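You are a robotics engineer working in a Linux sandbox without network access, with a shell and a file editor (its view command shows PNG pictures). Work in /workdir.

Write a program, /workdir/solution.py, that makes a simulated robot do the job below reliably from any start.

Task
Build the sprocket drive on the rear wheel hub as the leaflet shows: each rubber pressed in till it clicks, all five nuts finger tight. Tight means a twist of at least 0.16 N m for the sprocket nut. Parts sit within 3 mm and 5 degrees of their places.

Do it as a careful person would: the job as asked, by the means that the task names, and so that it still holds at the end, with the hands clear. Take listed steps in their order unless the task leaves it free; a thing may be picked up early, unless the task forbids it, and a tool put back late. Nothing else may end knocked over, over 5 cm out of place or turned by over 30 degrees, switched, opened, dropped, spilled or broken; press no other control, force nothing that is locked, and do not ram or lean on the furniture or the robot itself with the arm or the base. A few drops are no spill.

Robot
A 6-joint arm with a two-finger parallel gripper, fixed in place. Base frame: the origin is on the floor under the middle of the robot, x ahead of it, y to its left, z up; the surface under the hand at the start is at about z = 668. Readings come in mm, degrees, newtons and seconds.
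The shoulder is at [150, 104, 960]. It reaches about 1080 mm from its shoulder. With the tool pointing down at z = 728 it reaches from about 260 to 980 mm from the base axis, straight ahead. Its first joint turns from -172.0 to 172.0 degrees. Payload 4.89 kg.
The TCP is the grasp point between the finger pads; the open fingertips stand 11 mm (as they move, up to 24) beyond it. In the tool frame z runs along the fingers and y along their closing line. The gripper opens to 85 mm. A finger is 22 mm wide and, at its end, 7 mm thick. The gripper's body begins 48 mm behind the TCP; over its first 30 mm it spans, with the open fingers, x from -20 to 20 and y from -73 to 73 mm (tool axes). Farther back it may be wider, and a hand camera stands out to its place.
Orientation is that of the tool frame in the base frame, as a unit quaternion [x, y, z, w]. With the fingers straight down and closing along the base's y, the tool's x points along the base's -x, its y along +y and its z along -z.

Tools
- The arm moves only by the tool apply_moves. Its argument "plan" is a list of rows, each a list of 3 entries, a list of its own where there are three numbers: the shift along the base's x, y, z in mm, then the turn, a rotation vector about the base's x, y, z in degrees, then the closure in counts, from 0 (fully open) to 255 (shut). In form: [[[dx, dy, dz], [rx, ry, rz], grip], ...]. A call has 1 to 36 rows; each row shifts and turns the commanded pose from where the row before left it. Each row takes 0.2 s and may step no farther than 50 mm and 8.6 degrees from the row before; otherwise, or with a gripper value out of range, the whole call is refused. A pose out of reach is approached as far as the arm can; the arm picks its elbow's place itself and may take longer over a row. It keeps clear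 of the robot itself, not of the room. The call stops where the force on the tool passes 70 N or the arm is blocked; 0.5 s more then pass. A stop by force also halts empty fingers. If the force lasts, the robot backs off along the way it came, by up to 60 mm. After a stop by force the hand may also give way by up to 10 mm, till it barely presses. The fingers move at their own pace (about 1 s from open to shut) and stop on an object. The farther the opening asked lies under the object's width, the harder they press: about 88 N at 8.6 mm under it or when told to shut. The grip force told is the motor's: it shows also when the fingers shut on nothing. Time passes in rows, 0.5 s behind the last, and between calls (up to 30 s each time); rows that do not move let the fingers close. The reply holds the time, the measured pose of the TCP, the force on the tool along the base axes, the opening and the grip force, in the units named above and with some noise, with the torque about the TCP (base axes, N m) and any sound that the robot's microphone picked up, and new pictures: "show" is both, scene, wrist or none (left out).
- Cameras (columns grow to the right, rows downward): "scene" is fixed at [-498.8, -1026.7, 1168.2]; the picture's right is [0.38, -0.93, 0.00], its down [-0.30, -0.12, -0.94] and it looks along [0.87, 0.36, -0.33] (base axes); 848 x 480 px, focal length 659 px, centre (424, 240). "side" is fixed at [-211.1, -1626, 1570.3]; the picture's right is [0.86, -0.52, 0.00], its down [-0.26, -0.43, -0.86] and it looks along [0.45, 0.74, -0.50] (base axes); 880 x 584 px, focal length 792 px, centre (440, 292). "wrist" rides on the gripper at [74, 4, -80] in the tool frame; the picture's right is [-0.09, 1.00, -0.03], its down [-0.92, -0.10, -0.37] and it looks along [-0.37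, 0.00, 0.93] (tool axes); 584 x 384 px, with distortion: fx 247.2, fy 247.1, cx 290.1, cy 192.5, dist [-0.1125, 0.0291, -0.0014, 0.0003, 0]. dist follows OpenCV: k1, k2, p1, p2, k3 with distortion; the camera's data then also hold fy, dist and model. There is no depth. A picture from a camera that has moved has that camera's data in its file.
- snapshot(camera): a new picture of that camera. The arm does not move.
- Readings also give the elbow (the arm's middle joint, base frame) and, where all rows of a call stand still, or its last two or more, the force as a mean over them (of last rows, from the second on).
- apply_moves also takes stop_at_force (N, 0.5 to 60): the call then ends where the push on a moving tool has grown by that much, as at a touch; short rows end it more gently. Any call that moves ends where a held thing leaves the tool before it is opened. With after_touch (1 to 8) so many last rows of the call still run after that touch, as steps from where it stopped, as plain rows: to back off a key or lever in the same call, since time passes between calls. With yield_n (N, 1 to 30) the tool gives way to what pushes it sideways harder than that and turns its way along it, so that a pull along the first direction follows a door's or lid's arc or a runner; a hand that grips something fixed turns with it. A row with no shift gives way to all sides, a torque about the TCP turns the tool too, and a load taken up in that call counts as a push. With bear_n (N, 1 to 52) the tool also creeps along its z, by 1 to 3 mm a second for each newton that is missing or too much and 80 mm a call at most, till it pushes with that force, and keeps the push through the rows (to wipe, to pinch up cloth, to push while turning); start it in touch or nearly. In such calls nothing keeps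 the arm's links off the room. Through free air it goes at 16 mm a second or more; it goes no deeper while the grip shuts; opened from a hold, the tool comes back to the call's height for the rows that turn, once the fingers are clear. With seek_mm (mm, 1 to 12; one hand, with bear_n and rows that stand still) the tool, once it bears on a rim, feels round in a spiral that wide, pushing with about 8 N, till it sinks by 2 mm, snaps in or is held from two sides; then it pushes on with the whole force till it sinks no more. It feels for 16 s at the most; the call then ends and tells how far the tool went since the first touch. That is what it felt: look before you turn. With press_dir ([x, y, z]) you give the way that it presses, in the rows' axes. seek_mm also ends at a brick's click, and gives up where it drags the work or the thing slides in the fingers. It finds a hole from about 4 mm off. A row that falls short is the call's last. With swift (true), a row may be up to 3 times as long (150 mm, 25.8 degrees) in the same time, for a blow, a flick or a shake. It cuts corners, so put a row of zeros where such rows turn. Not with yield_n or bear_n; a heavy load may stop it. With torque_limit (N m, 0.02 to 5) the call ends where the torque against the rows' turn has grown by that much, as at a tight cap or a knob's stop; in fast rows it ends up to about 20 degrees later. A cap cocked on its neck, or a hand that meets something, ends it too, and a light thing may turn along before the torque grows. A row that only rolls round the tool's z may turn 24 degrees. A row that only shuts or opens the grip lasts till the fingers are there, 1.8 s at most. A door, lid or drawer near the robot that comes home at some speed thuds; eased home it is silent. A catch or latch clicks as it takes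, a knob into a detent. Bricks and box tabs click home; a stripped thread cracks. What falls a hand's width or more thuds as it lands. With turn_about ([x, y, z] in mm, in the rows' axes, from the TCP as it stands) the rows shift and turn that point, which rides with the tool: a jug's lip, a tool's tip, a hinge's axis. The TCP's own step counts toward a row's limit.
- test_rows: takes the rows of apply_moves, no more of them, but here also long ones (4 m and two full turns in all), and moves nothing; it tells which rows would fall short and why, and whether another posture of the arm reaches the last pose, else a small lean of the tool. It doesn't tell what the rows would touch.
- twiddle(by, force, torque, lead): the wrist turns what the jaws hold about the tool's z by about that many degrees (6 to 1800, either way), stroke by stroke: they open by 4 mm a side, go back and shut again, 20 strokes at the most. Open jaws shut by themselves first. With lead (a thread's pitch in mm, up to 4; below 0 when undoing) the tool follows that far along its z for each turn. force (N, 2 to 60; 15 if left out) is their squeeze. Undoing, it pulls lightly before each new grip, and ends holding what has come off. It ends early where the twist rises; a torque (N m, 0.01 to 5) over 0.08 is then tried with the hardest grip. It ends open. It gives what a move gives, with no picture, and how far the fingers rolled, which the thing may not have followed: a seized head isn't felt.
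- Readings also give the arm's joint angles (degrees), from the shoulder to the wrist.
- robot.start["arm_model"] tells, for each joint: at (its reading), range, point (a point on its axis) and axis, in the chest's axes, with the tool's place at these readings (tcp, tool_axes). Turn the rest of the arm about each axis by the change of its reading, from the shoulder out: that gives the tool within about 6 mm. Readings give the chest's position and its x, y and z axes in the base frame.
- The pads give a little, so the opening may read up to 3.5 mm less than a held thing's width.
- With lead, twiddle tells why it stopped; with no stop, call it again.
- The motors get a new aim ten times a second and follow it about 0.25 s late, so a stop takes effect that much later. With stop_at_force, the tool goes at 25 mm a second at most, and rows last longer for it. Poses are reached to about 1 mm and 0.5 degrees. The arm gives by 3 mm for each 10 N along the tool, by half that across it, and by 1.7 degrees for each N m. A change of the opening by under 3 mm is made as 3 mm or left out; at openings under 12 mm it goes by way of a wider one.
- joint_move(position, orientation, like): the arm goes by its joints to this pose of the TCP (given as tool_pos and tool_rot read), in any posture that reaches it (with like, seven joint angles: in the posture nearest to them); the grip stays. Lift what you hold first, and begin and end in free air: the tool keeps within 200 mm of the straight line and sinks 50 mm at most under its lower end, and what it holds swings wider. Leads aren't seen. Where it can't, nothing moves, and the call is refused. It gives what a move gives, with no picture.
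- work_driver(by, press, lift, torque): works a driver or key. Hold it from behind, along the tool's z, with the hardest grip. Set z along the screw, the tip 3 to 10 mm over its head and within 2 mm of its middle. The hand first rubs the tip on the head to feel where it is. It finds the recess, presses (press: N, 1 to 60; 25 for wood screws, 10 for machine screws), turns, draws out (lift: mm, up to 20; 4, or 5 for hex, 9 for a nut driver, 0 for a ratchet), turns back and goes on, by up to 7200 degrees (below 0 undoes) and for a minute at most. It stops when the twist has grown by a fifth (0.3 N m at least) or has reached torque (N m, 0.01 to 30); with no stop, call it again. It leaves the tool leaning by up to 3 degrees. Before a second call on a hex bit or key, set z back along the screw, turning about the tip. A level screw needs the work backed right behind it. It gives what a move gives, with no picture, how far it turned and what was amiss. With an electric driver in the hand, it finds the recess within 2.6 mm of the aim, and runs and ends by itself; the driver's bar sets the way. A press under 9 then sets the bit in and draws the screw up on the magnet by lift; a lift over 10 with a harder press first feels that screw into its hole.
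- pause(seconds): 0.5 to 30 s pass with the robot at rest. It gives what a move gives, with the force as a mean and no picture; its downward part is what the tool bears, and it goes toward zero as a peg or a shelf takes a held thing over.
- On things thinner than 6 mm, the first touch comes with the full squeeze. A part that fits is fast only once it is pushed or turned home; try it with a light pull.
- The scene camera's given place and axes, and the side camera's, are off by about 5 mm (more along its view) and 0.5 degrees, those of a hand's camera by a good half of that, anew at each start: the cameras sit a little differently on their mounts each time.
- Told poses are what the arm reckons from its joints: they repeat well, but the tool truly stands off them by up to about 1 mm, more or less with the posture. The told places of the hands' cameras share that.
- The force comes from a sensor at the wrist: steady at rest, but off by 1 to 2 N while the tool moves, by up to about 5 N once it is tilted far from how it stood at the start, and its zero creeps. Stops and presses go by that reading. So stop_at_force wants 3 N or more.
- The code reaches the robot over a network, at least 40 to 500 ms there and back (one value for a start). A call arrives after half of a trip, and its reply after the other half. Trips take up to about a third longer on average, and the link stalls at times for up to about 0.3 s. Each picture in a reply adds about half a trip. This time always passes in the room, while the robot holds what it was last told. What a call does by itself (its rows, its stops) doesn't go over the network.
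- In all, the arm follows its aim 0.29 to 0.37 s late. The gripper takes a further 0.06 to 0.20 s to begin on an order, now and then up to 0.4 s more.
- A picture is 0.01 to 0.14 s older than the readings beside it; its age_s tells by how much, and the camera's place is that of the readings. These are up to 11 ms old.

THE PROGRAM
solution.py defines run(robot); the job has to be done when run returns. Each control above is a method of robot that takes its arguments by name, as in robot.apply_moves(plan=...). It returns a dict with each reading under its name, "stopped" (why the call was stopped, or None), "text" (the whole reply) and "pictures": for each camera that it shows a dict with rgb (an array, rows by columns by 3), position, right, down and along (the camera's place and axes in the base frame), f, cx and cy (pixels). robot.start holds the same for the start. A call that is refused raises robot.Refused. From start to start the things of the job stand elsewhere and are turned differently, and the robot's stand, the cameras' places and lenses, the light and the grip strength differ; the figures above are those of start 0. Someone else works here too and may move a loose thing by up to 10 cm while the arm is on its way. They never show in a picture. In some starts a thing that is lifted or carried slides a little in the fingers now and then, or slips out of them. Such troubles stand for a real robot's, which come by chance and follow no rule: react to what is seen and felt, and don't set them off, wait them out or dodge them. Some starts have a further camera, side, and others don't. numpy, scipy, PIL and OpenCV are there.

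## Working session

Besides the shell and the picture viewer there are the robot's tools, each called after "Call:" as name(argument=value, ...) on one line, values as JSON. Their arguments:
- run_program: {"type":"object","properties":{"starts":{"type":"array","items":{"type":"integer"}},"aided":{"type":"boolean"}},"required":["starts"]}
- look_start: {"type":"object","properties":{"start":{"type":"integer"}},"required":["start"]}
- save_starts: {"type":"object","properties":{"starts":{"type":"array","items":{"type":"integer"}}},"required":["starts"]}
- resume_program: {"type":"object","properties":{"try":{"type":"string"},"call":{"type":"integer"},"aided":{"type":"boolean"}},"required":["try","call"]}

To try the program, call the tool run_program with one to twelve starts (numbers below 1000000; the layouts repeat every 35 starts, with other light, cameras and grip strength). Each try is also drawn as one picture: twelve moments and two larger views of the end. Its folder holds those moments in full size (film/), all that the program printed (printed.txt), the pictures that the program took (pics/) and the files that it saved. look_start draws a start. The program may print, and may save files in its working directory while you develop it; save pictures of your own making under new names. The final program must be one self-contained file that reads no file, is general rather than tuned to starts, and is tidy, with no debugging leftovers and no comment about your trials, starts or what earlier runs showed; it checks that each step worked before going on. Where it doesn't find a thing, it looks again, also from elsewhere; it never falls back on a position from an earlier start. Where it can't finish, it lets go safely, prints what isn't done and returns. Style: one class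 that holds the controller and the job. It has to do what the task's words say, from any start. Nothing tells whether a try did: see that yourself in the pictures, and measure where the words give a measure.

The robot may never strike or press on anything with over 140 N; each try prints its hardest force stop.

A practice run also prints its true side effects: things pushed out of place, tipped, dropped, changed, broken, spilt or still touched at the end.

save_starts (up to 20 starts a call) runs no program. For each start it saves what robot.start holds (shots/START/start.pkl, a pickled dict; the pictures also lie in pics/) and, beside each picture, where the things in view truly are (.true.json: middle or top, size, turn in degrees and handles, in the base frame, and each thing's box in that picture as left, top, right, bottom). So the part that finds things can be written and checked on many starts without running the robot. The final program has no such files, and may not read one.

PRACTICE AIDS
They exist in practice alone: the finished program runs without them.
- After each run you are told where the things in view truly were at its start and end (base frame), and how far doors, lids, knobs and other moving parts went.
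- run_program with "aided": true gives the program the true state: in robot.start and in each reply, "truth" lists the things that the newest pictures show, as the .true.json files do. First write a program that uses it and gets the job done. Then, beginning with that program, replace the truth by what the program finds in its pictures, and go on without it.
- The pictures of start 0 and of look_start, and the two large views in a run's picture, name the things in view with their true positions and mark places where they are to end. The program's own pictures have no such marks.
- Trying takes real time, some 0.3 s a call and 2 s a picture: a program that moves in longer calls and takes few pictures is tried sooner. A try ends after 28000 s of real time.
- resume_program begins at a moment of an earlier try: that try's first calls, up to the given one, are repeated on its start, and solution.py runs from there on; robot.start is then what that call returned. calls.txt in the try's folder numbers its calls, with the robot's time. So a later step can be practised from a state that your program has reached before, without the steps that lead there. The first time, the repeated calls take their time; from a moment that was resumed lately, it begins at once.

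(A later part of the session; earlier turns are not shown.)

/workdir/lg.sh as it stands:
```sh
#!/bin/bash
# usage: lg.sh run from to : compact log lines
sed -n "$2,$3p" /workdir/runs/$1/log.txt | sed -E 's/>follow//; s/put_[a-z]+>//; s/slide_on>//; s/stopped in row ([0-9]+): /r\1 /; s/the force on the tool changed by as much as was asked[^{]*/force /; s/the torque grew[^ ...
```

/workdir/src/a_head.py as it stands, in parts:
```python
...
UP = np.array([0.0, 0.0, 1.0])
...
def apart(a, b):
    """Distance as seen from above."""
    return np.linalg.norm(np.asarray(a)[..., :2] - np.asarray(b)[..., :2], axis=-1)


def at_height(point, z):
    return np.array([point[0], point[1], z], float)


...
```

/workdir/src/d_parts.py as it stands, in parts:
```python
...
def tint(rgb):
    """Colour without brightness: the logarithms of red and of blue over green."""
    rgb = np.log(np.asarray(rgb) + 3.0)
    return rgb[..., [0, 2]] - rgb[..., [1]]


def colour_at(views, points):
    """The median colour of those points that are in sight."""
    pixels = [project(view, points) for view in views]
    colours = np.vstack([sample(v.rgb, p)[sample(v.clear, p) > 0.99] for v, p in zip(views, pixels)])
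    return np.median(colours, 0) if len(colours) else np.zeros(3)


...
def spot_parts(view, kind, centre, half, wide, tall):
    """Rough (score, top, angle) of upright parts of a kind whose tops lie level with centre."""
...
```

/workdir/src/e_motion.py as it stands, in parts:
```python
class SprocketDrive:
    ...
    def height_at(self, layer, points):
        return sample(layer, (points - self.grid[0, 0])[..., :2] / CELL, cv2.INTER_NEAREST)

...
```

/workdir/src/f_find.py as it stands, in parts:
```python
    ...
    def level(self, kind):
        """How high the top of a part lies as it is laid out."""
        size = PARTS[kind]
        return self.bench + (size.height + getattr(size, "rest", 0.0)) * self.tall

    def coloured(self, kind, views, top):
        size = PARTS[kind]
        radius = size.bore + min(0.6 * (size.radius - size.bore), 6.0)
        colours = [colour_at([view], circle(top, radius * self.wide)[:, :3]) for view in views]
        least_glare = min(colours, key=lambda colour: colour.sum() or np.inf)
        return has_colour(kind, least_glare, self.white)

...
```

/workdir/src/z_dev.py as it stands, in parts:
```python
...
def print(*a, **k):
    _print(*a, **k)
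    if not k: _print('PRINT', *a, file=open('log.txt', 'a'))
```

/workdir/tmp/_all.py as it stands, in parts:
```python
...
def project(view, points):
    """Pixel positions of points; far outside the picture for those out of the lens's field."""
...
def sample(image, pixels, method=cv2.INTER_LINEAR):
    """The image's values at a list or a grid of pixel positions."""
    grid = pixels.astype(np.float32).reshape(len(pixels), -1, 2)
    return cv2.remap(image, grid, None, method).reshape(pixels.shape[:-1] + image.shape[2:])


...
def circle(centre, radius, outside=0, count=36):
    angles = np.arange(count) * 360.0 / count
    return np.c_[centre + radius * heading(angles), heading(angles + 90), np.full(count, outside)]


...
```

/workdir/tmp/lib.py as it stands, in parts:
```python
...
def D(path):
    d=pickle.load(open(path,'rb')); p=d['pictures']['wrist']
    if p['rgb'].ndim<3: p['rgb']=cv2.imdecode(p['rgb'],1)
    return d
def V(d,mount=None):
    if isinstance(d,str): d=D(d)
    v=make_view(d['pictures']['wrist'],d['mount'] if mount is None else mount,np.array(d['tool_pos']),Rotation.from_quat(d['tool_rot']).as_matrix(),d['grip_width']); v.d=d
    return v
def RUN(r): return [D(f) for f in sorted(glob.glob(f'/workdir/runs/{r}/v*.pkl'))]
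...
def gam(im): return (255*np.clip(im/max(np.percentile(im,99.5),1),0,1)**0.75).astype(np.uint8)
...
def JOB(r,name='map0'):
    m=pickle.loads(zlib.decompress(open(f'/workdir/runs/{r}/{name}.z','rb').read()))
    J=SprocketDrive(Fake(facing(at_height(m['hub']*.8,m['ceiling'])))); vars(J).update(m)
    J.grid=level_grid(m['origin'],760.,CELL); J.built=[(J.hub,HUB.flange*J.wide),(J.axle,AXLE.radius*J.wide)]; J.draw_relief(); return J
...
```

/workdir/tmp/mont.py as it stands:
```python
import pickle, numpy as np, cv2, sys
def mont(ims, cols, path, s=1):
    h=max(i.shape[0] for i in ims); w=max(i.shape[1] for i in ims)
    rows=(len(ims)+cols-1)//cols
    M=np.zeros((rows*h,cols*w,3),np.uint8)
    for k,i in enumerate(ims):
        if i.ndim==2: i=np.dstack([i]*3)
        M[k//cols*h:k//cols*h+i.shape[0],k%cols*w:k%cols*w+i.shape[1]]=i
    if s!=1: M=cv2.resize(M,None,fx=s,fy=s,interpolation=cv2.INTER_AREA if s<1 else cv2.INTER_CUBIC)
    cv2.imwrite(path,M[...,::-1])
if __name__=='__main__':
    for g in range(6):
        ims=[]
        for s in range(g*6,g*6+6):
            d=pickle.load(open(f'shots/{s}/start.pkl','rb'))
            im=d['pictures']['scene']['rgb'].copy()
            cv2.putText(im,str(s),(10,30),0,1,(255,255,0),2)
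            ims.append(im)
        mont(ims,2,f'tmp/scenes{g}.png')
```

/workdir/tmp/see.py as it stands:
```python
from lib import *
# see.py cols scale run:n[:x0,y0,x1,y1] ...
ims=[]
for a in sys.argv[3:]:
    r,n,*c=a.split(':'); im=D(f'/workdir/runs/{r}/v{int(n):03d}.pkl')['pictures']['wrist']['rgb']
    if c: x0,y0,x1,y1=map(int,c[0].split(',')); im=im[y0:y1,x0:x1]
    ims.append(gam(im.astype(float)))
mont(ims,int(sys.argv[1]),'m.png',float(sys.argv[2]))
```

Call:
run_program(starts=[18,34,31,7,24,11,1,2], aided=true)

```text
start 18: the program ran to its end; ended at 802 s after 338 calls; force stops 0; side effects: none; picture: runs/015_start18/film.png
truly, at the start (base frame, mm): distance sleeve middle [422.0, -297.0, 757.0], turned -160.0 degrees; sprocket carrier middle [750.0, 166.0, 780.0], turned 57.0 degrees; rear sprocket middle [784.0, -203.0, 769.0], turned 174.0 degrees; wheel spacer middle [455.0, 317.0, 759.0], turned 164.0 degrees; cush rubber middle [429.0, 200.0, 765.0], turned -6.0 degrees; cush rubber middle [610.0, 19.0, 765.0], turned -112.0 degrees; cush rubber middle [670.0, -157.0, 765.0], turned -19.0 degrees; cush rubber middle [498.0, 70.0, 765.0], turned -107.0 degrees; cush rubber middle [493.0, -29.0, 765.0], turned 52.0 degrees; sprocket nut middle [457.0, -84.0, 757.0], turned -44.0 degrees; sprocket nut middle [550.0, -108.0, 757.0], turned -87.0 degrees; sprocket nut middle [651.0, -242.0, 757.0], turned -172.0 degrees; sprocket nut middle [923.0, -193.0, 757.0], turned 120.0 degrees; sprocket nut middle [566.0, 49.0, 757.0], turned 119.0 degrees
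truly, at the end (base frame, mm): distance sleeve middle [719.0, -3.0, 835.0], turned -147.0 degrees; sprocket carrier middle [750.0, 166.0, 780.0], turned 57.0 degrees; rear sprocket middle [784.0, -203.0, 769.0], turned 174.0 degrees; wheel spacer middle [455.0, 317.0, 759.0], turned 164.0 degrees; cush rubber middle [767.0, 7.0, 825.0], turned -71.0 degrees; cush rubber middle [610.0, 19.0, 765.0], turned -112.0 degrees; cush rubber middle [675.0, 19.0, 825.0], turned -8.0 degrees; cush rubber middle [685.0, -38.0, 825.0], turned -118.0 degrees; cush rubber middle [725.0, 46.0, 825.0], turned 52.0 degrees; sprocket nut middle [457.0, -84.0, 757.0], turned -44.0 degrees; sprocket nut middle [550.0, -108.0, 757.0], turned -87.0 degrees; sprocket nut middle [651.0, -242.0, 757.0], turned -172.0 degrees; sprocket nut middle [923.0, -193.0, 757.0], turned 120.0 degrees; sprocket nut middle [566.0, 49.0, 757.0], turned 119.0 degrees; third input gear middle [912.0, -286.0, 758.0], turned -79.0 degrees; hub leaflet middle [1049.0, -51.0, 902.0], turned -82.0 degrees
no rubber was found

start 34: the program ran to its end; ended at 1911 s after 810 calls; force stops 0; side effects: none; picture: runs/015_start34/film.png
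truly, at the start (base frame, mm): distance sleeve middle [712.0, 268.0, 821.0], turned 40.0 degrees; sprocket carrier middle [433.0, 732.0, 842.0], turned -80.0 degrees; rear sprocket middle [854.0, 678.0, 832.0], turned -128.0 degrees; wheel spacer middle [301.0, 455.0, 823.0], turned -86.0 degrees; cush rubber middle [455.0, 574.0, 828.0], turned -50.0 degrees; cush rubber middle [406.0, 306.0, 828.0], turned -103.0 degrees; cush rubber middle [660.0, 358.0, 828.0], turned 158.0 degrees; cush rubber middle [650.0, 460.0, 828.0], turned 112.0 degrees; cush rubber middle [435.0, 440.0, 828.0], turned -145.0 degrees; sprocket nut middle [742.0, 527.0, 821.0], turned 91.0 degrees; sprocket nut middle [761.0, 448.0, 821.0], turned 129.0 degrees; sprocket nut middle [458.0, 402.0, 821.0], turned 128.0 degrees; sprocket nut middle [541.0, 378.0, 821.0], turned 141.0 degrees; sprocket nut middle [485.0, 506.0, 821.0], turned -35.0 degrees
truly, at the end (base frame, mm): distance sleeve middle [643.0, 613.0, 890.0], turned 36.0 degrees; sprocket carrier middle [643.0, 614.0, 900.0], turned -82.0 degrees; rear sprocket middle [642.0, 614.0, 907.0], turned -154.0 degrees; wheel spacer middle [643.0, 613.0, 933.0], turned -84.0 degrees; cush rubber middle [600.0, 635.0, 881.0], turned -53.0 degrees; cush rubber middle [690.0, 620.0, 880.0], turned -50.0 degrees; cush rubber middle [651.0, 660.0, 881.0], turned 149.0 degrees; cush rubber middle [608.0, 580.0, 880.0], turned 58.0 degrees; cush rubber middle [663.0, 570.0, 880.0], turned -155.0 degrees; sprocket nut middle [685.0, 655.0, 916.0], turned 84.0 degrees; sprocket nut middle [584.0, 605.0, 916.0], turned -13.0 degrees; sprocket nut middle [616.0, 667.0, 916.0], turned -14.0 degrees; sprocket nut middle [633.0, 555.0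, 916.0], turned -130.0 degrees; sprocket nut middle [695.0, 586.0, 916.0], turned 109.0 degrees; sprocket rest middle [863.0, 656.0, 822.0], turned -14.0 degrees; hub leaflet middle [626.0, 955.0, 942.0], turned -8.0 degrees
the rubber slipped out of the fingers; trying again
the nut is no longer where it was; trying again

start 31: the program ran to its end; ended at 1761 s after 762 calls; force stops 0; side effects: none; picture: runs/015_start31/film.png
truly, at the start (base frame, mm): distance sleeve middle [651.0, 465.0, 806.0], turned 131.0 degrees; sprocket carrier middle [438.0, 660.0, 829.0], turned 114.0 degrees; rear sprocket middle [824.0, 496.0, 820.0], turned 102.0 degrees; wheel spacer middle [513.0, 361.0, 808.0], turned 62.0 degrees; cush rubber middle [581.0, 452.0, 814.0], turned -45.0 degrees; cush rubber middle [336.0, 506.0, 814.0], turned -15.0 degrees; cush rubber middle [439.0, 505.0, 814.0], turned 12.0 degrees; cush rubber middle [435.0, 422.0, 814.0], turned 138.0 degrees; cush rubber middle [391.0, 513.0, 814.0], turned -113.0 degrees; sprocket nut middle [822.0, 258.0, 806.0], turned 178.0 degrees; sprocket nut middle [501.0, 476.0, 806.0], turned 123.0 degrees; sprocket nut middle [725.0, 703.0, 806.0], turned -114.0 degrees; sprocket nut middle [744.0, 615.0, 806.0], turned -93.0 degrees; sprocket nut middle [607.0, 372.0, 806.0], turned -130.0 degrees
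truly, at the end (base frame, mm): distance sleeve middle [620.0, 585.0, 884.0], turned 127.0 degrees; sprocket carrier middle [621.0, 585.0, 895.0], turned 130.0 degrees; rear sprocket middle [621.0, 586.0, 903.0], turned 130.0 degrees; wheel spacer middle [620.0, 585.0, 932.0], turned 67.0 degrees; cush rubber middle [631.0, 630.0, 873.0], turned -57.0 degrees; cush rubber middle [586.0, 555.0, 873.0], turned 46.0 degrees; cush rubber middle [666.0, 589.0, 873.0], turned 41.0 degrees; cush rubber middle [638.0, 543.0, 873.0], turned 145.0 degrees; cush rubber middle [582.0, 609.0, 873.0], turned -117.0 degrees; sprocket nut middle [607.0, 530.0, 913.0], turned 164.0 degrees; sprocket nut middle [664.0, 621.0, 913.0], turned 109.0 degrees; sprocket nut middle [600.0, 638.0, 913.0], turned -9.0 degrees; sprocket nut middle [668.0, 555.0, 913.0], turned 25.0 degrees; sprocket nut middle [564.0, 581.0, 913.0], turned 174.0 degrees; hub leaflet middle [667.0, 861.0, 940.0], turned -13.0 degrees; sprocket rest middle [835.0, 517.0, 808.0], turned -27.0 degrees
the fingers met something beside the nut; trying again
the fingers met something beside the nut; trying again
the spacer has shifted in the fingers; trying again

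start 7: the program ran to its end; ended at 1545 s after 690 calls; force stops 0; side effects: none; picture: runs/015_start7/film.png
truly, at the start (base frame, mm): distance sleeve middle [583.0, -706.0, 722.0], turned -56.0 degrees; sprocket carrier middle [700.0, -219.0, 744.0], turned 177.0 degrees; rear sprocket middle [866.0, -573.0, 735.0], turned 17.0 degrees; wheel spacer middle [571.0, -318.0, 724.0], turned -27.0 degrees; cush rubber middle [448.0, -230.0, 730.0], turned -105.0 degrees; cush rubber middle [598.0, -372.0, 730.0], turned 70.0 degrees; cush rubber middle [839.0, -349.0, 730.0], turned -55.0 degrees; cush rubber middle [573.0, -105.0, 730.0], turned -4.0 degrees; cush rubber middle [632.0, -557.0, 730.0], turned -84.0 degrees; sprocket nut middle [522.0, -380.0, 722.0], turned -62.0 degrees; sprocket nut middle [596.0, -435.0, 722.0], turned -176.0 degrees; sprocket nut middle [558.0, -29.0, 722.0], turned 28.0 degrees; sprocket nut middle [471.0, -440.0, 722.0], turned 60.0 degrees; sprocket nut middle [868.0, -384.0, 722.0], turned 82.0 degrees
truly, at the end (base frame, mm): distance sleeve middle [736.0, -413.0, 797.0], turned -55.0 degrees; sprocket carrier middle [736.0, -413.0, 808.0], turned -147.0 degrees; rear sprocket middle [735.0, -413.0, 815.0], turned -3.0 degrees; wheel spacer middle [736.0, -413.0, 844.0], turned -32.0 degrees; cush rubber middle [737.0, -367.0, 787.0], turned -60.0 degrees; cush rubber middle [761.0, -452.0, 787.0], turned -180.0 degrees; cush rubber middle [780.0, -401.0, 787.0], turned -73.0 degrees; cush rubber middle [707.0, -449.0, 787.0], turned -5.0 degrees; cush rubber middle [693.0, -397.0, 787.0], turned -113.0 degrees; sprocket nut middle [732.0, -470.0, 825.0], turned 111.0 degrees; sprocket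 nut middle [705.0, -366.0, 825.0], turned -3.0 degrees; sprocket nut middle [771.0, -369.0, 825.0], turned -179.0 degrees; sprocket nut middle [788.0, -434.0, 825.0], turned 53.0 degrees; sprocket nut middle [681.0, -428.0, 825.0], turned 53.0 degrees; hub leaflet middle [993.0, -284.0, 849.0], turned -75.0 degrees; sprocket rest middle [846.0, -581.0, 724.0], turned -103.0 degrees

start 24: the program ran to its end; ended at 674 s after 311 calls; force stops 0; side effects: cd sprocket is still touched; picture: runs/015_start24/film.png
truly, at the start (base frame, mm): distance sleeve middle [668.0, -650.0, 737.0], turned 105.0 degrees; sprocket carrier middle [751.0, -220.0, 758.0], turned -49.0 degrees; rear sprocket middle [864.0, -627.0, 751.0], turned -33.0 degrees; wheel spacer middle [574.0, -689.0, 739.0], turned 15.0 degrees; cush rubber middle [598.0, -298.0, 744.0], turned -5.0 degrees; cush rubber middle [724.0, -337.0, 744.0], turned -70.0 degrees; cush rubber middle [698.0, -371.0, 744.0], turned 112.0 degrees; cush rubber middle [380.0, -372.0, 744.0], turned -160.0 degrees; cush rubber middle [551.0, -584.0, 744.0], turned 28.0 degrees; sprocket nut middle [573.0, -422.0, 738.0], turned -152.0 degrees; sprocket nut middle [641.0, -720.0, 738.0], turned -20.0 degrees; sprocket nut middle [599.0, -459.0, 738.0], turned 7.0 degrees; sprocket nut middle [898.0, -421.0, 738.0], turned -45.0 degrees; sprocket nut middle [692.0, -621.0, 738.0], turned -81.0 degrees
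truly, at the end (base frame, mm): distance sleeve middle [761.0, -474.0, 808.0], turned 109.0 degrees; sprocket carrier middle [761.0, -474.0, 818.0], turned -80.0 degrees; rear sprocket middle [761.0, -474.0, 825.0], turned -8.0 degrees; wheel spacer middle [574.0, -689.0, 739.0], turned 15.0 degrees; cush rubber middle [780.0, -509.0, 799.0], turned 72.0 degrees; cush rubber middle [733.0, -503.0, 799.0], turned -40.0 degrees; cush rubber middle [800.0, -467.0, 799.0], turned 89.0 degrees; cush rubber middle [766.0, -434.0, 799.0], turned -95.0 degrees; cush rubber middle [725.0, -456.0, 799.0], turned -31.0 degrees; sprocket nut middle [573.0, -422.0, 738.0], turned -152.0 degrees; sprocket nut middle [641.0, -720.0, 738.0], turned -20.0 degrees; sprocket nut middle [599.0, -459.0, 738.0], turned 7.0 degrees; sprocket nut middle [898.0, -421.0, 738.0], turned -45.0 degrees; sprocket nut middle [692.0, -621.0, 738.0], turned -81.0 degrees; hub leaflet middle [1010.0, -400.0, 867.0], turned -79.0 degrees; sprocket rest middle [862.0, -645.0, 739.0], turned -68.0 degrees
the fingers met something beside the nut; trying again
the fingers met something beside the nut; trying again
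the fingers met something beside the nut; trying again
the fingers met something beside the nut; trying again
the fingers met something beside the nut; trying again
gave up

start 11: the program ran to its end; ended at 1854 s after 819 calls; force stops 0; side effects: gb collar1 tipped; gb collar1 was pushed out of place; picture: runs/015_start11/film.png
truly, at the start (base frame, mm): distance sleeve middle [516.0, 461.0, 785.0], turned 28.0 degrees; sprocket carrier middle [512.0, 835.0, 809.0], turned -123.0 degrees; rear sprocket middle [714.0, 457.0, 798.0], turned 118.0 degrees; wheel spacer middle [392.0, 559.0, 788.0], turned -43.0 degrees; cush rubber middle [323.0, 562.0, 793.0], turned -16.0 degrees; cush rubber middle [527.0, 528.0, 793.0], turned -130.0 degrees; cush rubber middle [633.0, 340.0, 793.0], turned -143.0 degrees; cush rubber middle [415.0, 477.0, 793.0], turned 167.0 degrees; cush rubber middle [329.0, 759.0, 793.0], turned 71.0 degrees; sprocket nut middle [407.0, 422.0, 786.0], turned 50.0 degrees; sprocket nut middle [398.0, 626.0, 786.0], turned -63.0 degrees; sprocket nut middle [536.0, 342.0, 786.0], turned -47.0 degrees; sprocket nut middle [820.0, 390.0, 786.0], turned -53.0 degrees; sprocket nut middle [454.0, 434.0, 786.0], turned -172.0 degrees
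truly, at the end (base frame, mm): distance sleeve middle [612.0, 576.0, 864.0], turned 26.0 degrees; sprocket carrier middle [612.0, 576.0, 875.0], turned -124.0 degrees; rear sprocket middle [612.0, 576.0, 883.0], turned 92.0 degrees; wheel spacer middle [612.0, 576.0, 912.0], turned -46.0 degrees; cush rubber middle [568.0, 574.0, 853.0], turned 50.0 degrees; cush rubber middle [600.0, 533.0, 853.0], turned 172.0 degrees; cush rubber middle [597.0, 618.0, 853.0], turned 12.0 degrees; cush rubber middle [649.0, 551.0, 853.0], turned -179.0 degrees; sprocket nut middle [627.0, 629.0, 893.0], turned -72.0 degrees; sprocket nut middle [567.0, 607.0, 893.0], turned -73.0 degrees; sprocket nut middle [630.0, 524.0, 893.0], turned -140.0 degrees; sprocket nut middle [667.0, 578.0, 893.0], turned -139.0 degrees; sprocket nut middle [569.0, 543.0, 893.0], turned 106.0 degrees; thrust collar middle [556.0, 473.0, 785.0], turned 111.0 degrees; sprocket rest middle [724.0, 453.0, 787.0], turned -73.0 degrees; hub leaflet middle [823.0, 809.0, 931.0], turned -49.0 degrees
the sleeve would not go into its place; trying again
the sleeve would not go into its place; trying again
the sleeve slipped out of the fingers; trying again
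the nut slipped out of the fingers; trying again

start 1: the program ran to its end; ended at 1598 s after 700 calls; force stops 0; side effects: none; picture: runs/015_start1/film.png
truly, at the start (base frame, mm): distance sleeve middle [632.0, 461.0, 743.0], turned -175.0 degrees; sprocket carrier middle [269.0, 774.0, 764.0], turned -37.0 degrees; rear sprocket middle [743.0, 698.0, 756.0], turned 11.0 degrees; wheel spacer middle [763.0, 491.0, 745.0], turned -47.0 degrees; cush rubber middle [359.0, 719.0, 750.0], turned 126.0 degrees; cush rubber middle [557.0, 596.0, 750.0], turned -72.0 degrees; cush rubber middle [640.0, 571.0, 750.0], turned -61.0 degrees; cush rubber middle [576.0, 523.0, 750.0], turned -120.0 degrees; cush rubber middle [281.0, 549.0, 750.0], turned -162.0 degrees; sprocket nut middle [567.0, 785.0, 743.0], turned 93.0 degrees; sprocket nut middle [408.0, 629.0, 743.0], turned 125.0 degrees; sprocket nut middle [441.0, 542.0, 743.0], turned -71.0 degrees; sprocket nut middle [377.0, 608.0, 743.0], turned 95.0 degrees; sprocket nut middle [539.0, 531.0, 743.0], turned 130.0 degrees
truly, at the end (base frame, mm): distance sleeve middle [548.0, 699.0, 813.0], turned -177.0 degrees; sprocket carrier middle [548.0, 699.0, 823.0], turned -3.0 degrees; rear sprocket middle [548.0, 699.0, 830.0], turned -3.0 degrees; wheel spacer middle [763.0, 491.0, 745.0], turned -47.0 degrees; cush rubber middle [523.0, 668.0, 804.0], turned -159.0 degrees; cush rubber middle [570.0, 666.0, 804.0], turned -39.0 degrees; cush rubber middle [587.0, 710.0, 804.0], turned -178.0 degrees; cush rubber middle [510.0, 713.0, 804.0], turned -123.0 degrees; cush rubber middle [550.0, 739.0, 804.0], turned 133.0 degrees; sprocket nut middle [567.0, 785.0, 743.0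], turned 93.0 degrees; sprocket nut middle [521.0, 741.0, 839.0], turned -40.0 degrees; sprocket nut middle [594.0, 681.0, 839.0], turned 136.0 degrees; sprocket nut middle [579.0, 738.0, 839.0], turned -178.0 degrees; sprocket nut middle [500.0, 687.0, 839.0], turned -73.0 degrees; hub leaflet middle [588.0, 959.0, 858.0], turned -10.0 degrees; scored exhaust tappet middle [209.0, 937.0, 748.0], turned 162.0 degrees
no nut was found

start 2: the program ran to its end; ended at 1454 s after 644 calls; force stops 0; side effects: none; picture: runs/015_start2/film.png
truly, at the start (base frame, mm): distance sleeve middle [435.0, -769.0, 777.0], turned -57.0 degrees; sprocket carrier middle [614.0, -397.0, 798.0], turned -92.0 degrees; rear sprocket middle [603.0, -821.0, 789.0], turned -149.0 degrees; wheel spacer middle [370.0, -652.0, 779.0], turned -83.0 degrees; cush rubber middle [310.0, -571.0, 785.0], turned -60.0 degrees; cush rubber middle [398.0, -380.0, 785.0], turned 44.0 degrees; cush rubber middle [673.0, -523.0, 785.0], turned -115.0 degrees; cush rubber middle [403.0, -612.0, 785.0], turned 125.0 degrees; cush rubber middle [513.0, -323.0, 785.0], turned -151.0 degrees; sprocket nut middle [507.0, -492.0, 778.0], turned -111.0 degrees; sprocket nut middle [295.0, -717.0, 778.0], turned -159.0 degrees; sprocket nut middle [620.0, -707.0, 778.0], turned -109.0 degrees; sprocket nut middle [309.0, -677.0, 778.0], turned -102.0 degrees; sprocket nut middle [378.0, -839.0, 778.0], turned 76.0 degrees
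truly, at the end (base frame, mm): distance sleeve middle [553.0, -596.0, 847.0], turned -51.0 degrees; sprocket carrier middle [554.0, -596.0, 856.0], turned -97.0 degrees; rear sprocket middle [554.0, -595.0, 863.0], turned -169.0 degrees; wheel spacer middle [553.0, -596.0, 889.0], turned -85.0 degrees; cush rubber middle [572.0, -556.0, 838.0], turned 1.0 degrees; cush rubber middle [515.0, -617.0, 838.0], turned 37.0 degrees; cush rubber middle [597.0, -601.0, 838.0], turned -130.0 degrees; cush rubber middle [521.0, -566.0, 838.0], turned -120.0 degrees; cush rubber middle [562.0, -639.0, 838.0], turned 136.0 degrees; sprocket nut middle [530.0, -645.0, 873.0], turned -174.0 degrees; sprocket nut middle [601.0, -570.0, 873.0], turned 9.0 degrees; sprocket nut middle [593.0, -633.0, 873.0], turned 128.0 degrees; sprocket nut middle [544.0, -542.0, 873.0], turned 8.0 degrees; sprocket nut middle [500.0, -589.0, 873.0], turned 64.0 degrees; hub leaflet middle [804.0, -608.0, 900.0], turned -98.0 degrees; sprocket rest middle [583.0, -817.0, 779.0], turned -84.0 degrees
```

```bash
cd /workdir
for s in 34 11; do for n in $(grep -n "PRINT.*slipped" runs/015_start$s/log.txt | cut -d: -f1); do ./lg.sh 015_start$s $((n-3)) $((n+5)) | grep -v "look_round>travel"; echo; done; done; n=$(grep -n "PRINT.*shifted" runs/015_start31/log.txt | cut -d: -f1); ./lg.sh 015_start31 $((n-5)) $((n+3))
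```

```text
178 t399 take>pick>feel d[ 8.42 -153.1 -33.33] j-88.5 F[0.4, 0.1, 0.6] T[0.0] w39.3 f0.0 
179 t402 take>pick>grip d[ 8.42 -153.1 -32.83] j-88.5 F[0.3, 0.0, 3.3] T[-0.02] w23.1 f45.2 
180 t403 hover_over>travel d[ 7.62 -149.7 29.87] j-86.7 F[0.8, -0.2, 0.1] T[-0.01] w16.0 f0.0 STOP r4 the held thing left the tool; the commanded pose is now the measured
PRINT the rubber slipped out of the fingers; trying again
 look v040 take>locate>look_round>look
 look v041 take>locate>look_round>look
 measure rubber q0.81 d[ 7.82 -153.71 -45.62] a0.0 err[-0.39 -0.31 -1.29] yaw111.0 tilt0

158 t316 insert>feel d[-1.79 0.48 90.34] j-72.7 F[0.0, 0.2, 0.8] T[0.0] w22.4 f31.6 STOP r6 force 
PRINT the sleeve would not go into its place; trying again
159 t319 travel d[ -78.49 -122.82 45.94] j-75.1 F[0.4, 0.0, -0.2] T[0.02] w16.1 f0.0 STOP r9 the held thing left the tool; the commanded pose is now the measured one {'he
PRINT the sleeve slipped out of the fingers; trying again
 look v030 take>locate>look_round>look
 look v031 take>locate>look_round>look
 measure sleeve q0.67 d[ -96.89 -115.29 -68.08] a20.0 err[-0.8 -0.47 -0.07] yaw28.0 tilt0

723 t1624 take>pick>feel d[ -75.59 -234.02 -52.56] j100.1 F[0.3, -0.3, 0.5] T[0.02] w29.7 f0.1 
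724 t1625 take>pick>grip d[ -75.59 -234.12 -52.36] j99.9 F[-0.4, 0.0, 0.8] T[0.02] w17.5 f31.5 
725 t1631 hover_over>travel d[ -19.49 -136.32 24.74] j-38.4 F[0.1, 0.0, 0.1] T[0.01] w5.2 f0.0 STOP r23 the held thing left the tool; the commanded pose is now the measur
PRINT the nut slipped out of the fingers; trying again
 look v096 take>locate>look_round>look
 look v097 take>locate>look_round>look
 measure nut q0.84 d[ -24.97 -147.71 -66.18] a20.4 err[0.12 0.11 0.27] yaw81.0 tilt0

730 t1695 take>pick>feel d[-107.79 -223.5 -51.85] j115.5 F[0.0, 1.6, 1.0] T[0.02] w37.6 f0.0 
731 t1697 take>pick>grip d[-107.79 -223.5 -51.75] j115.5 F[0.0, 1.7, 1.2] T[0.03] w26.0 f95.5 
732 t1701 hover_over>travel d[ 0.01 0.3 102.35] j126.4 F[0.6, 2.0, 1.4] T[0.01] w26.0 f95.5 
 look v131 hover_over>look
 measure spacer q0.30 d[ 0.36 0.97 92.45] a8.0 err[0.65 2.17 0.68] yaw62.0 tilt0
PRINT the spacer has shifted in the fingers; trying again
734 t1706 travel d[-201.39 44.3 -44.45] j139.9 F[-0.2, 1.5, 1.5] T[0.02] w26.0 f95.6 
735 t1709 feel d[-201.49 44.4 -51.45] j139.9 F[-0.6, 1.6, 0.7] T[0.01] w26.0 f96.0 STOP r13 force 
736 t1710 release>grip d[-201.49 44.4 -51.45] j139.8 F[-0.5, 1.6, 0.9] T[0.01] w34.3 f0.0 
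```

```bash
cd /workdir && for s in 31 24; do for n in $(grep -n "PRINT.*met some" runs/015_start$s/log.txt | head -2 | cut -d: -f1); do ./lg.sh 015_start$s $((n-8)) $((n-1)) | grep -v settle; echo; done; done; ./lg.sh 015_start11 44 66 | grep -v "settle\|travel"
```

```text
497 t1127 take>pick>travel d[103.31 114.2 -5.15] j152.2 F[-0.2, 2.0, 1.0] T[-0.01] w42.0 f0.3 
 look v081 take>pick>look
 measure nut q0.68 d[105.13 117.7 -65.08] a5.1 err[ 0.42 -0.09 0.87] yaw-114.0 tilt0
503 t1133 take>pick>feel d[102.71 113.3 -33.75] j153.0 F[1.0, 2.3, 2.2] T[0.01] w29.9 f0.7 STOP r4 force 

508 t1153 take>pick>travel d[103.11 113.9 -5.05] j152.7 F[0.7, 1.7, 0.8] T[0.02] w41.6 f0.1 
509 t1154 take>pick>travel d[103.01 113.8 -5.25] j152.7 F[0.7, 1.6, 0.8] T[0.02] w41.6 f0.1 
 look v084 take>pick>look
 measure nut q0.70 d[104.85 117.79 -65.08] a7.8 err[ 0.14 -0.01 0.87] yaw-114.0 tilt0
514 t1160 take>pick>feel d[102.51 113.5 -33.85] j153.2 F[0.3, 1.6, 2.2] T[0.0] w29.7 f0.3 STOP r4 force 

269 t573 take>pick>travel d[132.3 53.41 1.25] j137.8 F[0.4, -0.9, 0.7] T[0.08] w39.3 f0.1 
 look v058 take>pick>look
 measure nut q0.92 d[137.04 53.07 -59.16] a15.0 err[-0.26 0.46 0.38] yaw-45.0 tilt0
275 t579 take>pick>feel d[132.4 52.51 -28.55] j138.4 F[0.0, -0.9, 1.6] T[0.04] w27.3 f0.1 STOP r4 force 

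278 t589 take>locate>look_round>travel d[100.8 71.01 80.25] j-84.8 F[0.3, -0.3, 0.5] T[0.01] w85.2 f0.0 
 look v060 take>locate>look_round>look
 measure nut q0.89 d[136.9 53.49 -58.34] a14.9 err[-0.4 0.88 1.2 ] yaw-45.0 tilt0
280 t599 take>pick>travel d[132.7 53.41 1.25] j138.5 F[0.1, -1.2, 0.5] T[0.07] w39.3 f0.0 
 look v061 take>pick>look
 measure nut q0.91 d[137.09 53.11 -59.16] a14.8 err[-0.21 0.5 0.38] yaw-45.0 tilt0
283 t602 take>pick>feel d[132.3 53.51 -28.95] j138.4 F[1.1, -1.1, 2.5] T[0.08] w27.3 f0.0 STOP r4 force 

 look v019 take>locate>look_round>look
 measure sleeve q0.49 d[ 73.44 -341.95 -68.82] a12.0 err[ 169.53 -227.13 -0.8 ] yaw28.0 tilt0
 look v020 take>locate>look_round>look
 look v021 take>locate>look_round>look
 measure sleeve q0.56 d[ 246.19 -501.64 -67.97] a48.0 err[ 342.27 -386.83 0.05] yaw28.0 tilt0
 look v022 take>locate>look_round>look
 look v023 take>locate>look_round>look
 measure sleeve q0.59 d[ 332.02 -641.47 -67.61] a52.0 err[ 428.11 -526.66 0.41] yaw28.0 tilt0
 look v024 take>pick>look
 measure sleeve q0.55 d[ 334.12 -645.09 -67.41] a4.0 err[ 430.2 -530.28 0.61] yaw28.0 tilt0
56 t150 take>pick>feel d[ 334.01 -645.32 -53.76] j-65.3 F[0.0, 0.2, -0.3] T[0.0] w39.2 f0.1 
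57 t153 take>pick>grip d[ 334.01 -645.32 -53.56] j-65.3 F[0.0, -0.1, 2.3] T[-0.01] w23.1 f31.4 
 look v025 hover_over>look
 measure sleeve q0.53 d[-0.59 0.4 87.59] a24.0 err[ 95.5 115.22 155.61] yaw28.0 tilt0
```

```bash
cd /workdir/tmp && cat > t33.py <<'EOF'
from lib import *
for r,n,dz in [('015_start31',81,-33.75+5.15),('015_start24',58,-28.55-1.25)]:
    d=D(f'/workdir/runs/{r}/v{n:03d}.pkl'); S=d['state']; R=Rotation.from_quat(d['tool_rot']).as_matrix(); p=np.array(d['tool_pos'])+UP*dz
    rim=circle(S['hub']+UP*24.8*S['tall'],71.5*S['wide'],count=90)[:,:3]; q=(rim-p)@R
    i=np.argsort(np.hypot(q[:,0],q[:,1]))[:14]; i.sort(); print(r,S['wide'],np.degrees(np.arccos(-R[2,2]))); print(np.c_[q[i],np.hypot(q[i,0],q[i,1])][::2].round())
EOF
python3 t33.py; grep "pick>feel" ../runs/015_start24/log.txt | tail -1 | cut -c1-140; grep "pick>settle" ../runs/015_start24/log.txt | tail -1 | cut -c1-140; ls ../runs/015_start24/film; python3 see.py 3 0.9 015_start24:58 015_start11:24 015_start11:32
```

```text
015_start31 1.0661400870813549 19.86775328860266
[[-70.  11. -92.  71.]
 [-63.   4. -89.  63.]
 [-57.  -5. -87.  57.]
 [-52. -14. -85.  54.]
 [-49. -24. -84.  54.]
 [-46. -34. -83.  58.]
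 [-45. -45. -82.  64.]]
015_start24 0.932319941069035 25.216691348229904
[[-41.  47. -79.  62.]
 [-40.  37. -79.  55.]
 [-41.  28. -80.  50.]
 [-43.  19. -81.  47.]
 [-47.  11. -82.  48.]
 [-51.   3. -84.  51.]
 [-56.  -5. -86.  56.]]
311 t674 put_nut>take>pick>feel d[132.6   51.91 -29.05] j127.9 F[-0.9, -0.3, 2.6] T[0.01, 0.2, -0.04] w27.9 f0.0 STOP stopped in row 4: the 
310 t672 put_nut>take>pick>settle d[132.6   52.11 -28.65] j127.9 F[0.6, 0.8, 3.5] T[-0.05, 0.35, -0.06] w27.9 f0.0  
00_0s.png
01_29s.png
02_57s.png
03_90s.png
04_126s.png
05_168s.png
06_226s.png
07_282s.png
08_350s.png
09_440s.png
10_550s.png
11_674s.png
```

View /workdir/tmp/m.png

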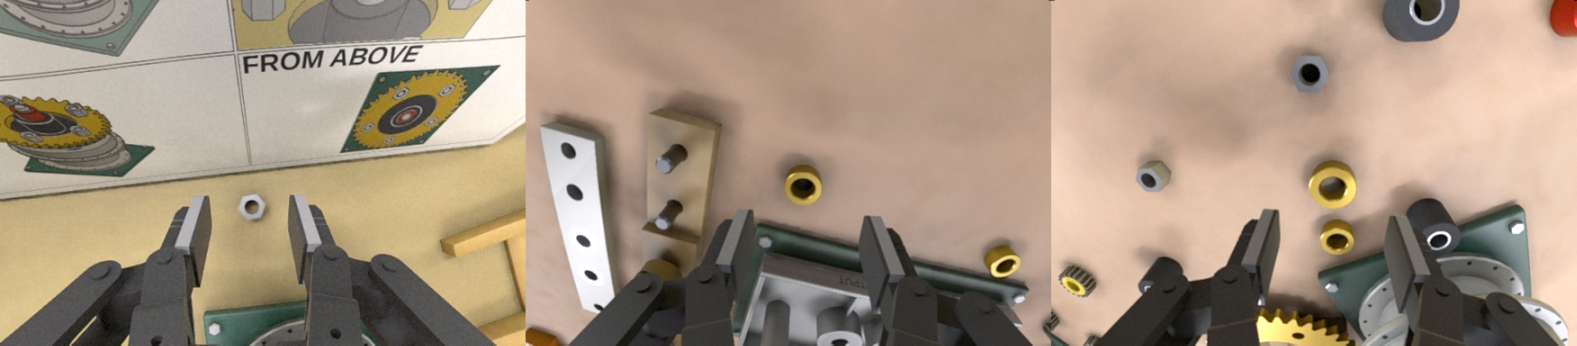

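```bash
cd /workdir/tmp && python3 - <<'EOF'
import cv2,numpy as np
a=cv2.imread('/workdir/runs/015_start24/film/11_674s.png'); print(a.shape)
f=cv2.imread('/workdir/runs/015_start24/film.png')
cv2.imwrite('m.png',cv2.resize(a[60:380,230:650],None,fx=2.5,fy=2.5,interpolation=cv2.INTER_CUBIC))
EOF
```

```text
(400, 640, 3)
```

View /workdir/tmp/m.png

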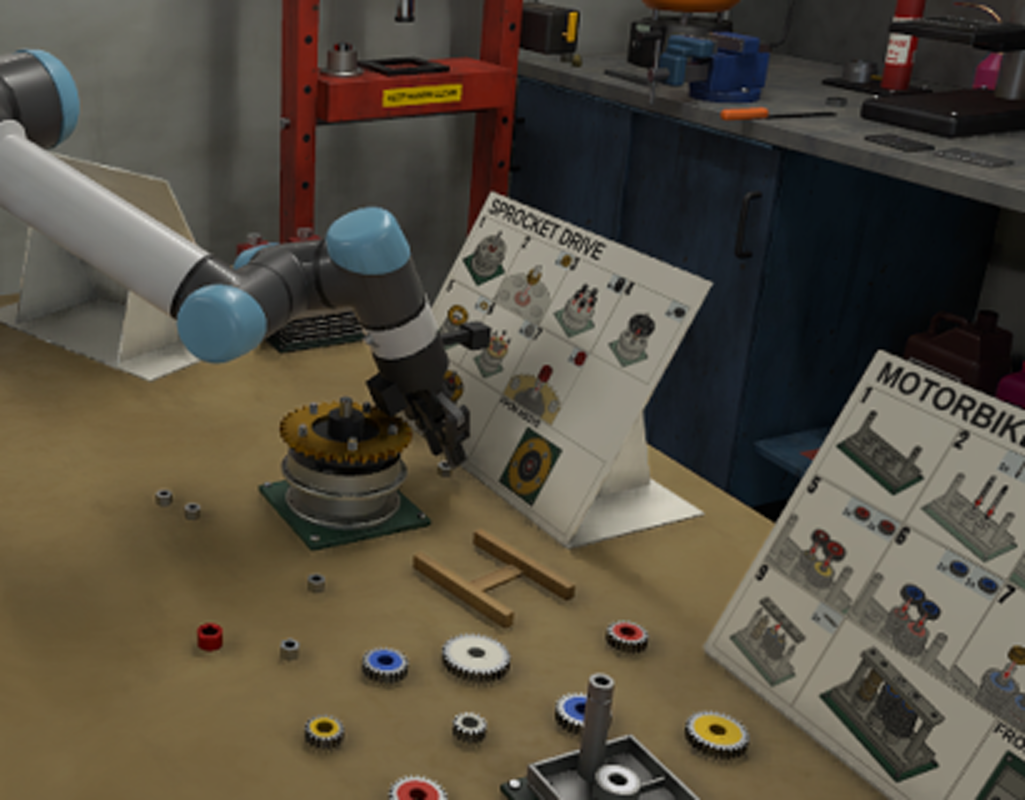

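```bash
cd /workdir; grep "put_nut>take>pick>\(settle\|feel\)" runs/015_start24/log.txt | cut -d' ' -f3- | sed 's/put_nut>take>pick>//; s/ w[0-9].*//' | tail -14; grep "put_nut>take>pick>\(settle\|feel\)" runs/015_start31/log.txt | grep "d\[10[0-9]\|d\[ 9" | cut -d' ' -f3- | sed 's/put_nut>take>pick>//; s/ w[0-9].*//' | tail -12
```

```text
settle d[132.6   53.01 -28.55] j138.3 F[0.7, -1.3, 2.7] T[0.13, 0.32, 0.1]
feel d[132.4   52.51 -28.55] j138.4 F[0.0, -0.9, 1.6] T[0.13, 0.21, 0.04]
settle>follow d[132.7   53.01 -27.95] j138.4 F[0.5, -1.4, 1.7] T[0.15, 0.21, 0.1]
feel d[132.3   53.51 -28.95] j138.4 F[1.1, -1.1, 2.5] T[0.1, 0.3, 0.08]
settle>follow d[132.2   53.01 -28.45] j138.4 F[0.5, -1.3, 2.3] T[0.13, 0.26, 0.1]
feel d[131.7   53.11 -28.95] j138.3 F[-0.1, -1.6, 2.0] T[0.17, 0.22, 0.1]
settle>follow d[132.1   52.71 -28.55] j138.5 F[0.6, -1.4, 2.1] T[0.12, 0.25, 0.12]
settle d[132.1   52.81 -28.65] j138.5 F[0.8, -1.3, 2.2] T[0.12, 0.28, 0.11]
settle d[132.1   52.81 -28.65] j138.6 F[0.9, -1.3, 2.2] T[0.12, 0.29, 0.11]
settle d[132.2   52.51 -29.05] j138.6 F[0.2, -1.4, 2.5] T[0.11, 0.29, 0.1]
feel d[132.5   52.41 -29.05] j138.7 F[-0.2, -1.1, 2.0] T[0.11, 0.21, 0.04]
settle>follow d[132.2   52.41 -28.55] j128.1 F[0.9, -1.3, 2.1] T[0.08, 0.27, 0.12]
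settle d[132.6   52.11 -28.65] j127.9 F[0.6, 0.8, 3.5] T[-0.05, 0.35, -0.06]
feel d[132.6   51.91 -29.05] j127.9 F[-0.9, -0.3, 2.6] T[0.01, 0.2, -0.04]
settle>follow d[102.61 113.2  -33.25] j152.7 F[1.5, 2.1, 4.4] T[-0.43, 0.36, 0.03]
settle d[102.81 112.9  -33.55] j152.8 F[0.4, 2.6, 5.9] T[-0.57, 0.38, -0.05]
settle d[102.51 113.2  -33.55] j152.7 F[-0.4, 0.6, 6.2] T[-0.49, 0.36, 0.0]
settle d[102.71 113.1  -33.55] j152.9 F[-2.2, 0.0, 7.5] T[-0.55, 0.32, -0.07]
feel d[102.71 113.3  -33.75] j153.0 F[1.0, 2.3, 2.2] T[-0.41, 0.22, 0.01]
settle>follow d[102.51 113.3  -33.65] j153.2 F[0.6, 2.6, 3.8] T[-0.58, 0.22, 0.01]
settle d[102.51 113.3  -33.65] j153.2 F[-1.3, 0.3, 5.4] T[-0.53, 0.16, -0.01]
settle d[102.61 113.4  -33.65] j153.2 F[-1.3, 0.4, 5.7] T[-0.54, 0.16, -0.01]
feel d[102.51 113.5  -33.85] j153.2 F[0.3, 1.6, 2.2] T[-0.36, 0.16, 0.0]
settle>follow d[103.51 113.2  -34.35] j142.7 F[0.2, 1.7, 0.2] T[-0.27, 0.05, 0.02]
feel d[103.51 112.3  -46.85] j142.3 F[1.4, 2.5, 1.6] T[-0.42, 0.19, 0.06]
```

```bash
cd /workdir/tmp && cat > t33.py <<'EOF'
from lib import *
for r,n,z in [('015_start31',81,-33.75),('015_start31',87,-46.85),('015_start24',58,-28.55)]:
    d=D(f'/workdir/runs/{r}/v{n:03d}.pkl'); S=d['state']; R=Rotation.from_quat(d['tool_rot']).as_matrix(); p=at_height(d['tool_pos'],S['hub'][2]+z)
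    print(r,d['by'],np.degrees(np.arccos(-R[2,2])).round(),d['joint angles'])
    for top,rad in S['built'][:2]+S['built'][9:]:
        q=(circle(top,rad,count=90)[:,:3]-p)@R; i=np.hypot(q[:,0],q[:,1]).argmin(); print('  ',(top-S['hub']).round(),round(rad),q[i].round(),np.hypot(*q[i,:2]).round())
EOF
python3 t33.py
```

```text
015_start31 put_nut>take>pick>look 20.0 [36.0, 67.6, 0.0, 30.0, 115.0, 80.2, 152.2]
   [0. 0. 0.] 78 [-58. -18. -57.] 61.0
   [ 0.  0. 67.] 9 [ -97.  -43. -142.] 106.0
   [ 0.  0. 28.] 76 [-50. -19. -84.] 54.0
   [43. 37. 41.] 9 [ -57.  -20. -100.] 60.0
   [-56.  -4.  41.] 9 [-132.  -91. -127.] 160.0
   [ 48. -30.  41.] 9 [-111.    8. -120.] 111.0
015_start31 put_nut>take>pick>look 20.0 [35.3, 68.1, 0.0, 28.5, 112.6, 77.7, 142.7]
   [0. 0. 0.] 78 [-49. -29. -68.] 57.0
   [ 0.  0. 67.] 9 [ -83.  -63. -151.] 104.0
   [ 0.  0. 28.] 76 [-43. -26. -96.] 50.0
   [43. 37. 41.] 9 [ -47.  -32. -111.] 57.0
   [-56.  -4.  41.] 9 [-110. -115. -134.] 159.0
   [ 48. -30.  41.] 9 [-104.  -13. -132.] 105.0
015_start24 put_nut>take>pick>look 25.0 [-39.6, 64.0, 0.0, 49.1, 131.3, 72.3, 137.8]
   [0. 0. 0.] 68 [-53.  19. -57.] 56.0
   [ 0.  0. 60.] 7 [ -80.   37. -136.] 88.0
   [ 0.  0. 26.] 67 [-45.  15. -81.] 47.0
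```

```bash
cd /workdir/tmp && cat > t34.py <<'EOF'
from lib import *
ims=[]
for r,k,p in [('015_start18','rubber',(610,19)),('015_start1','nut',(567,785)),('015_start11','sleeve',(516,461))]:
    maps=sorted(glob.glob(f'/workdir/runs/{r}/map*.z'))
    for m in maps:
        J=JOB(r,m.split('/')[-1][:-2]); print(r,m[-8:],len(J.hints[k]),[i for i,h in enumerate(J.hints[k]) if apart(h,p)<10],'tower',J.height_at(J.towers,at_height(p,0)[None]))
    top=at_height(p,J.level(k)); n=0
    for i,d in enumerate(RUN(r)):
        if 'survey' in d['by'] and i<22 or ('look_round' in d['by'] and apart(d['tool_pos'],p)<30):
            v=V(d); px=project(v,top)
            if sample(v.clear,px[None])[0]>.5 and n<8:
                s=spot_parts(v,k,top,10,J.wide,J.tall); s=[x for x in s if apart(x[1],top)<4]
                print('  ',i+1,d['by'][-16:],s and round(s[0][0],2),J.coloured(k,[v],top),tint(colour_at([v],circle(top,11.5*J.wide)[:,:3]))-J.white); n+=1
                ims.append(gam(cv2.getRectSubPix(v.rgb,(64,64),tuple(px))))
    ims+=[np.zeros((64,64,3),np.uint8)]*(8-n)
mont(ims,8,'m.png',2.5)
EOF
python3 t34.py
```

```text
015_start18 map020.z 23 [3] tower [0.]
015_start18 map070.z 23 [0] tower [0.]
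015_start18 map098.z 18 [0] tower [0.]
   13 lace>survey>look 0.83 True [ 0.15 -0.11]
   14 lace>survey>look 0.82 True [ 0.1  -0.07]
   17 lace>survey>look 0.7 True [ 0.03 -0.02]
   18 lace>survey>look 0.69 True [-0.02 -0.02]
   19 lace>survey>look 0.72 True [-0. -0.]
   37 >look_round>look 0.83 True [ 0.03 -0.03]
   38 >look_round>look 0.83 True [ 0.02 -0.  ]
   43 >look_round>look 0.83 True [ 0.02 -0.01]
015_start1 map018.z 36 [14] tower [0.]
015_start1 map094.z 25 [] tower [0.]
015_start1 map122.z 16 [] tower [0.]
   11 lace>survey>look 0.8 True [ 0.09 -0.1 ]
   12 lace>survey>look 0.79 True [ 0.11 -0.13]
   15 lace>survey>look [] True [ 0.02 -0.01]
   18 lace>survey>look [] True [0.   0.01]
015_start11 map017.z 4 [2] tower [0.]
   10 lace>survey>look 0.45 True [ 0.22 -0.92]
   11 lace>survey>look 0.52 True [ 0.21 -0.77]
   13 lace>survey>look 0.82 True [ 0.2  -0.56]
   14 lace>survey>look 0.8 True [ 0.2  -0.64]
   15 lace>survey>look 0.97 False [ 0.05 -0.48]
   16 lace>survey>look 0.97 False [ 0.  -0.4]
   30 >look_round>look 0.83 True [ 0.22 -0.93]
   31 >look_round>look 0.74 True [ 0.22 -1.03]
```

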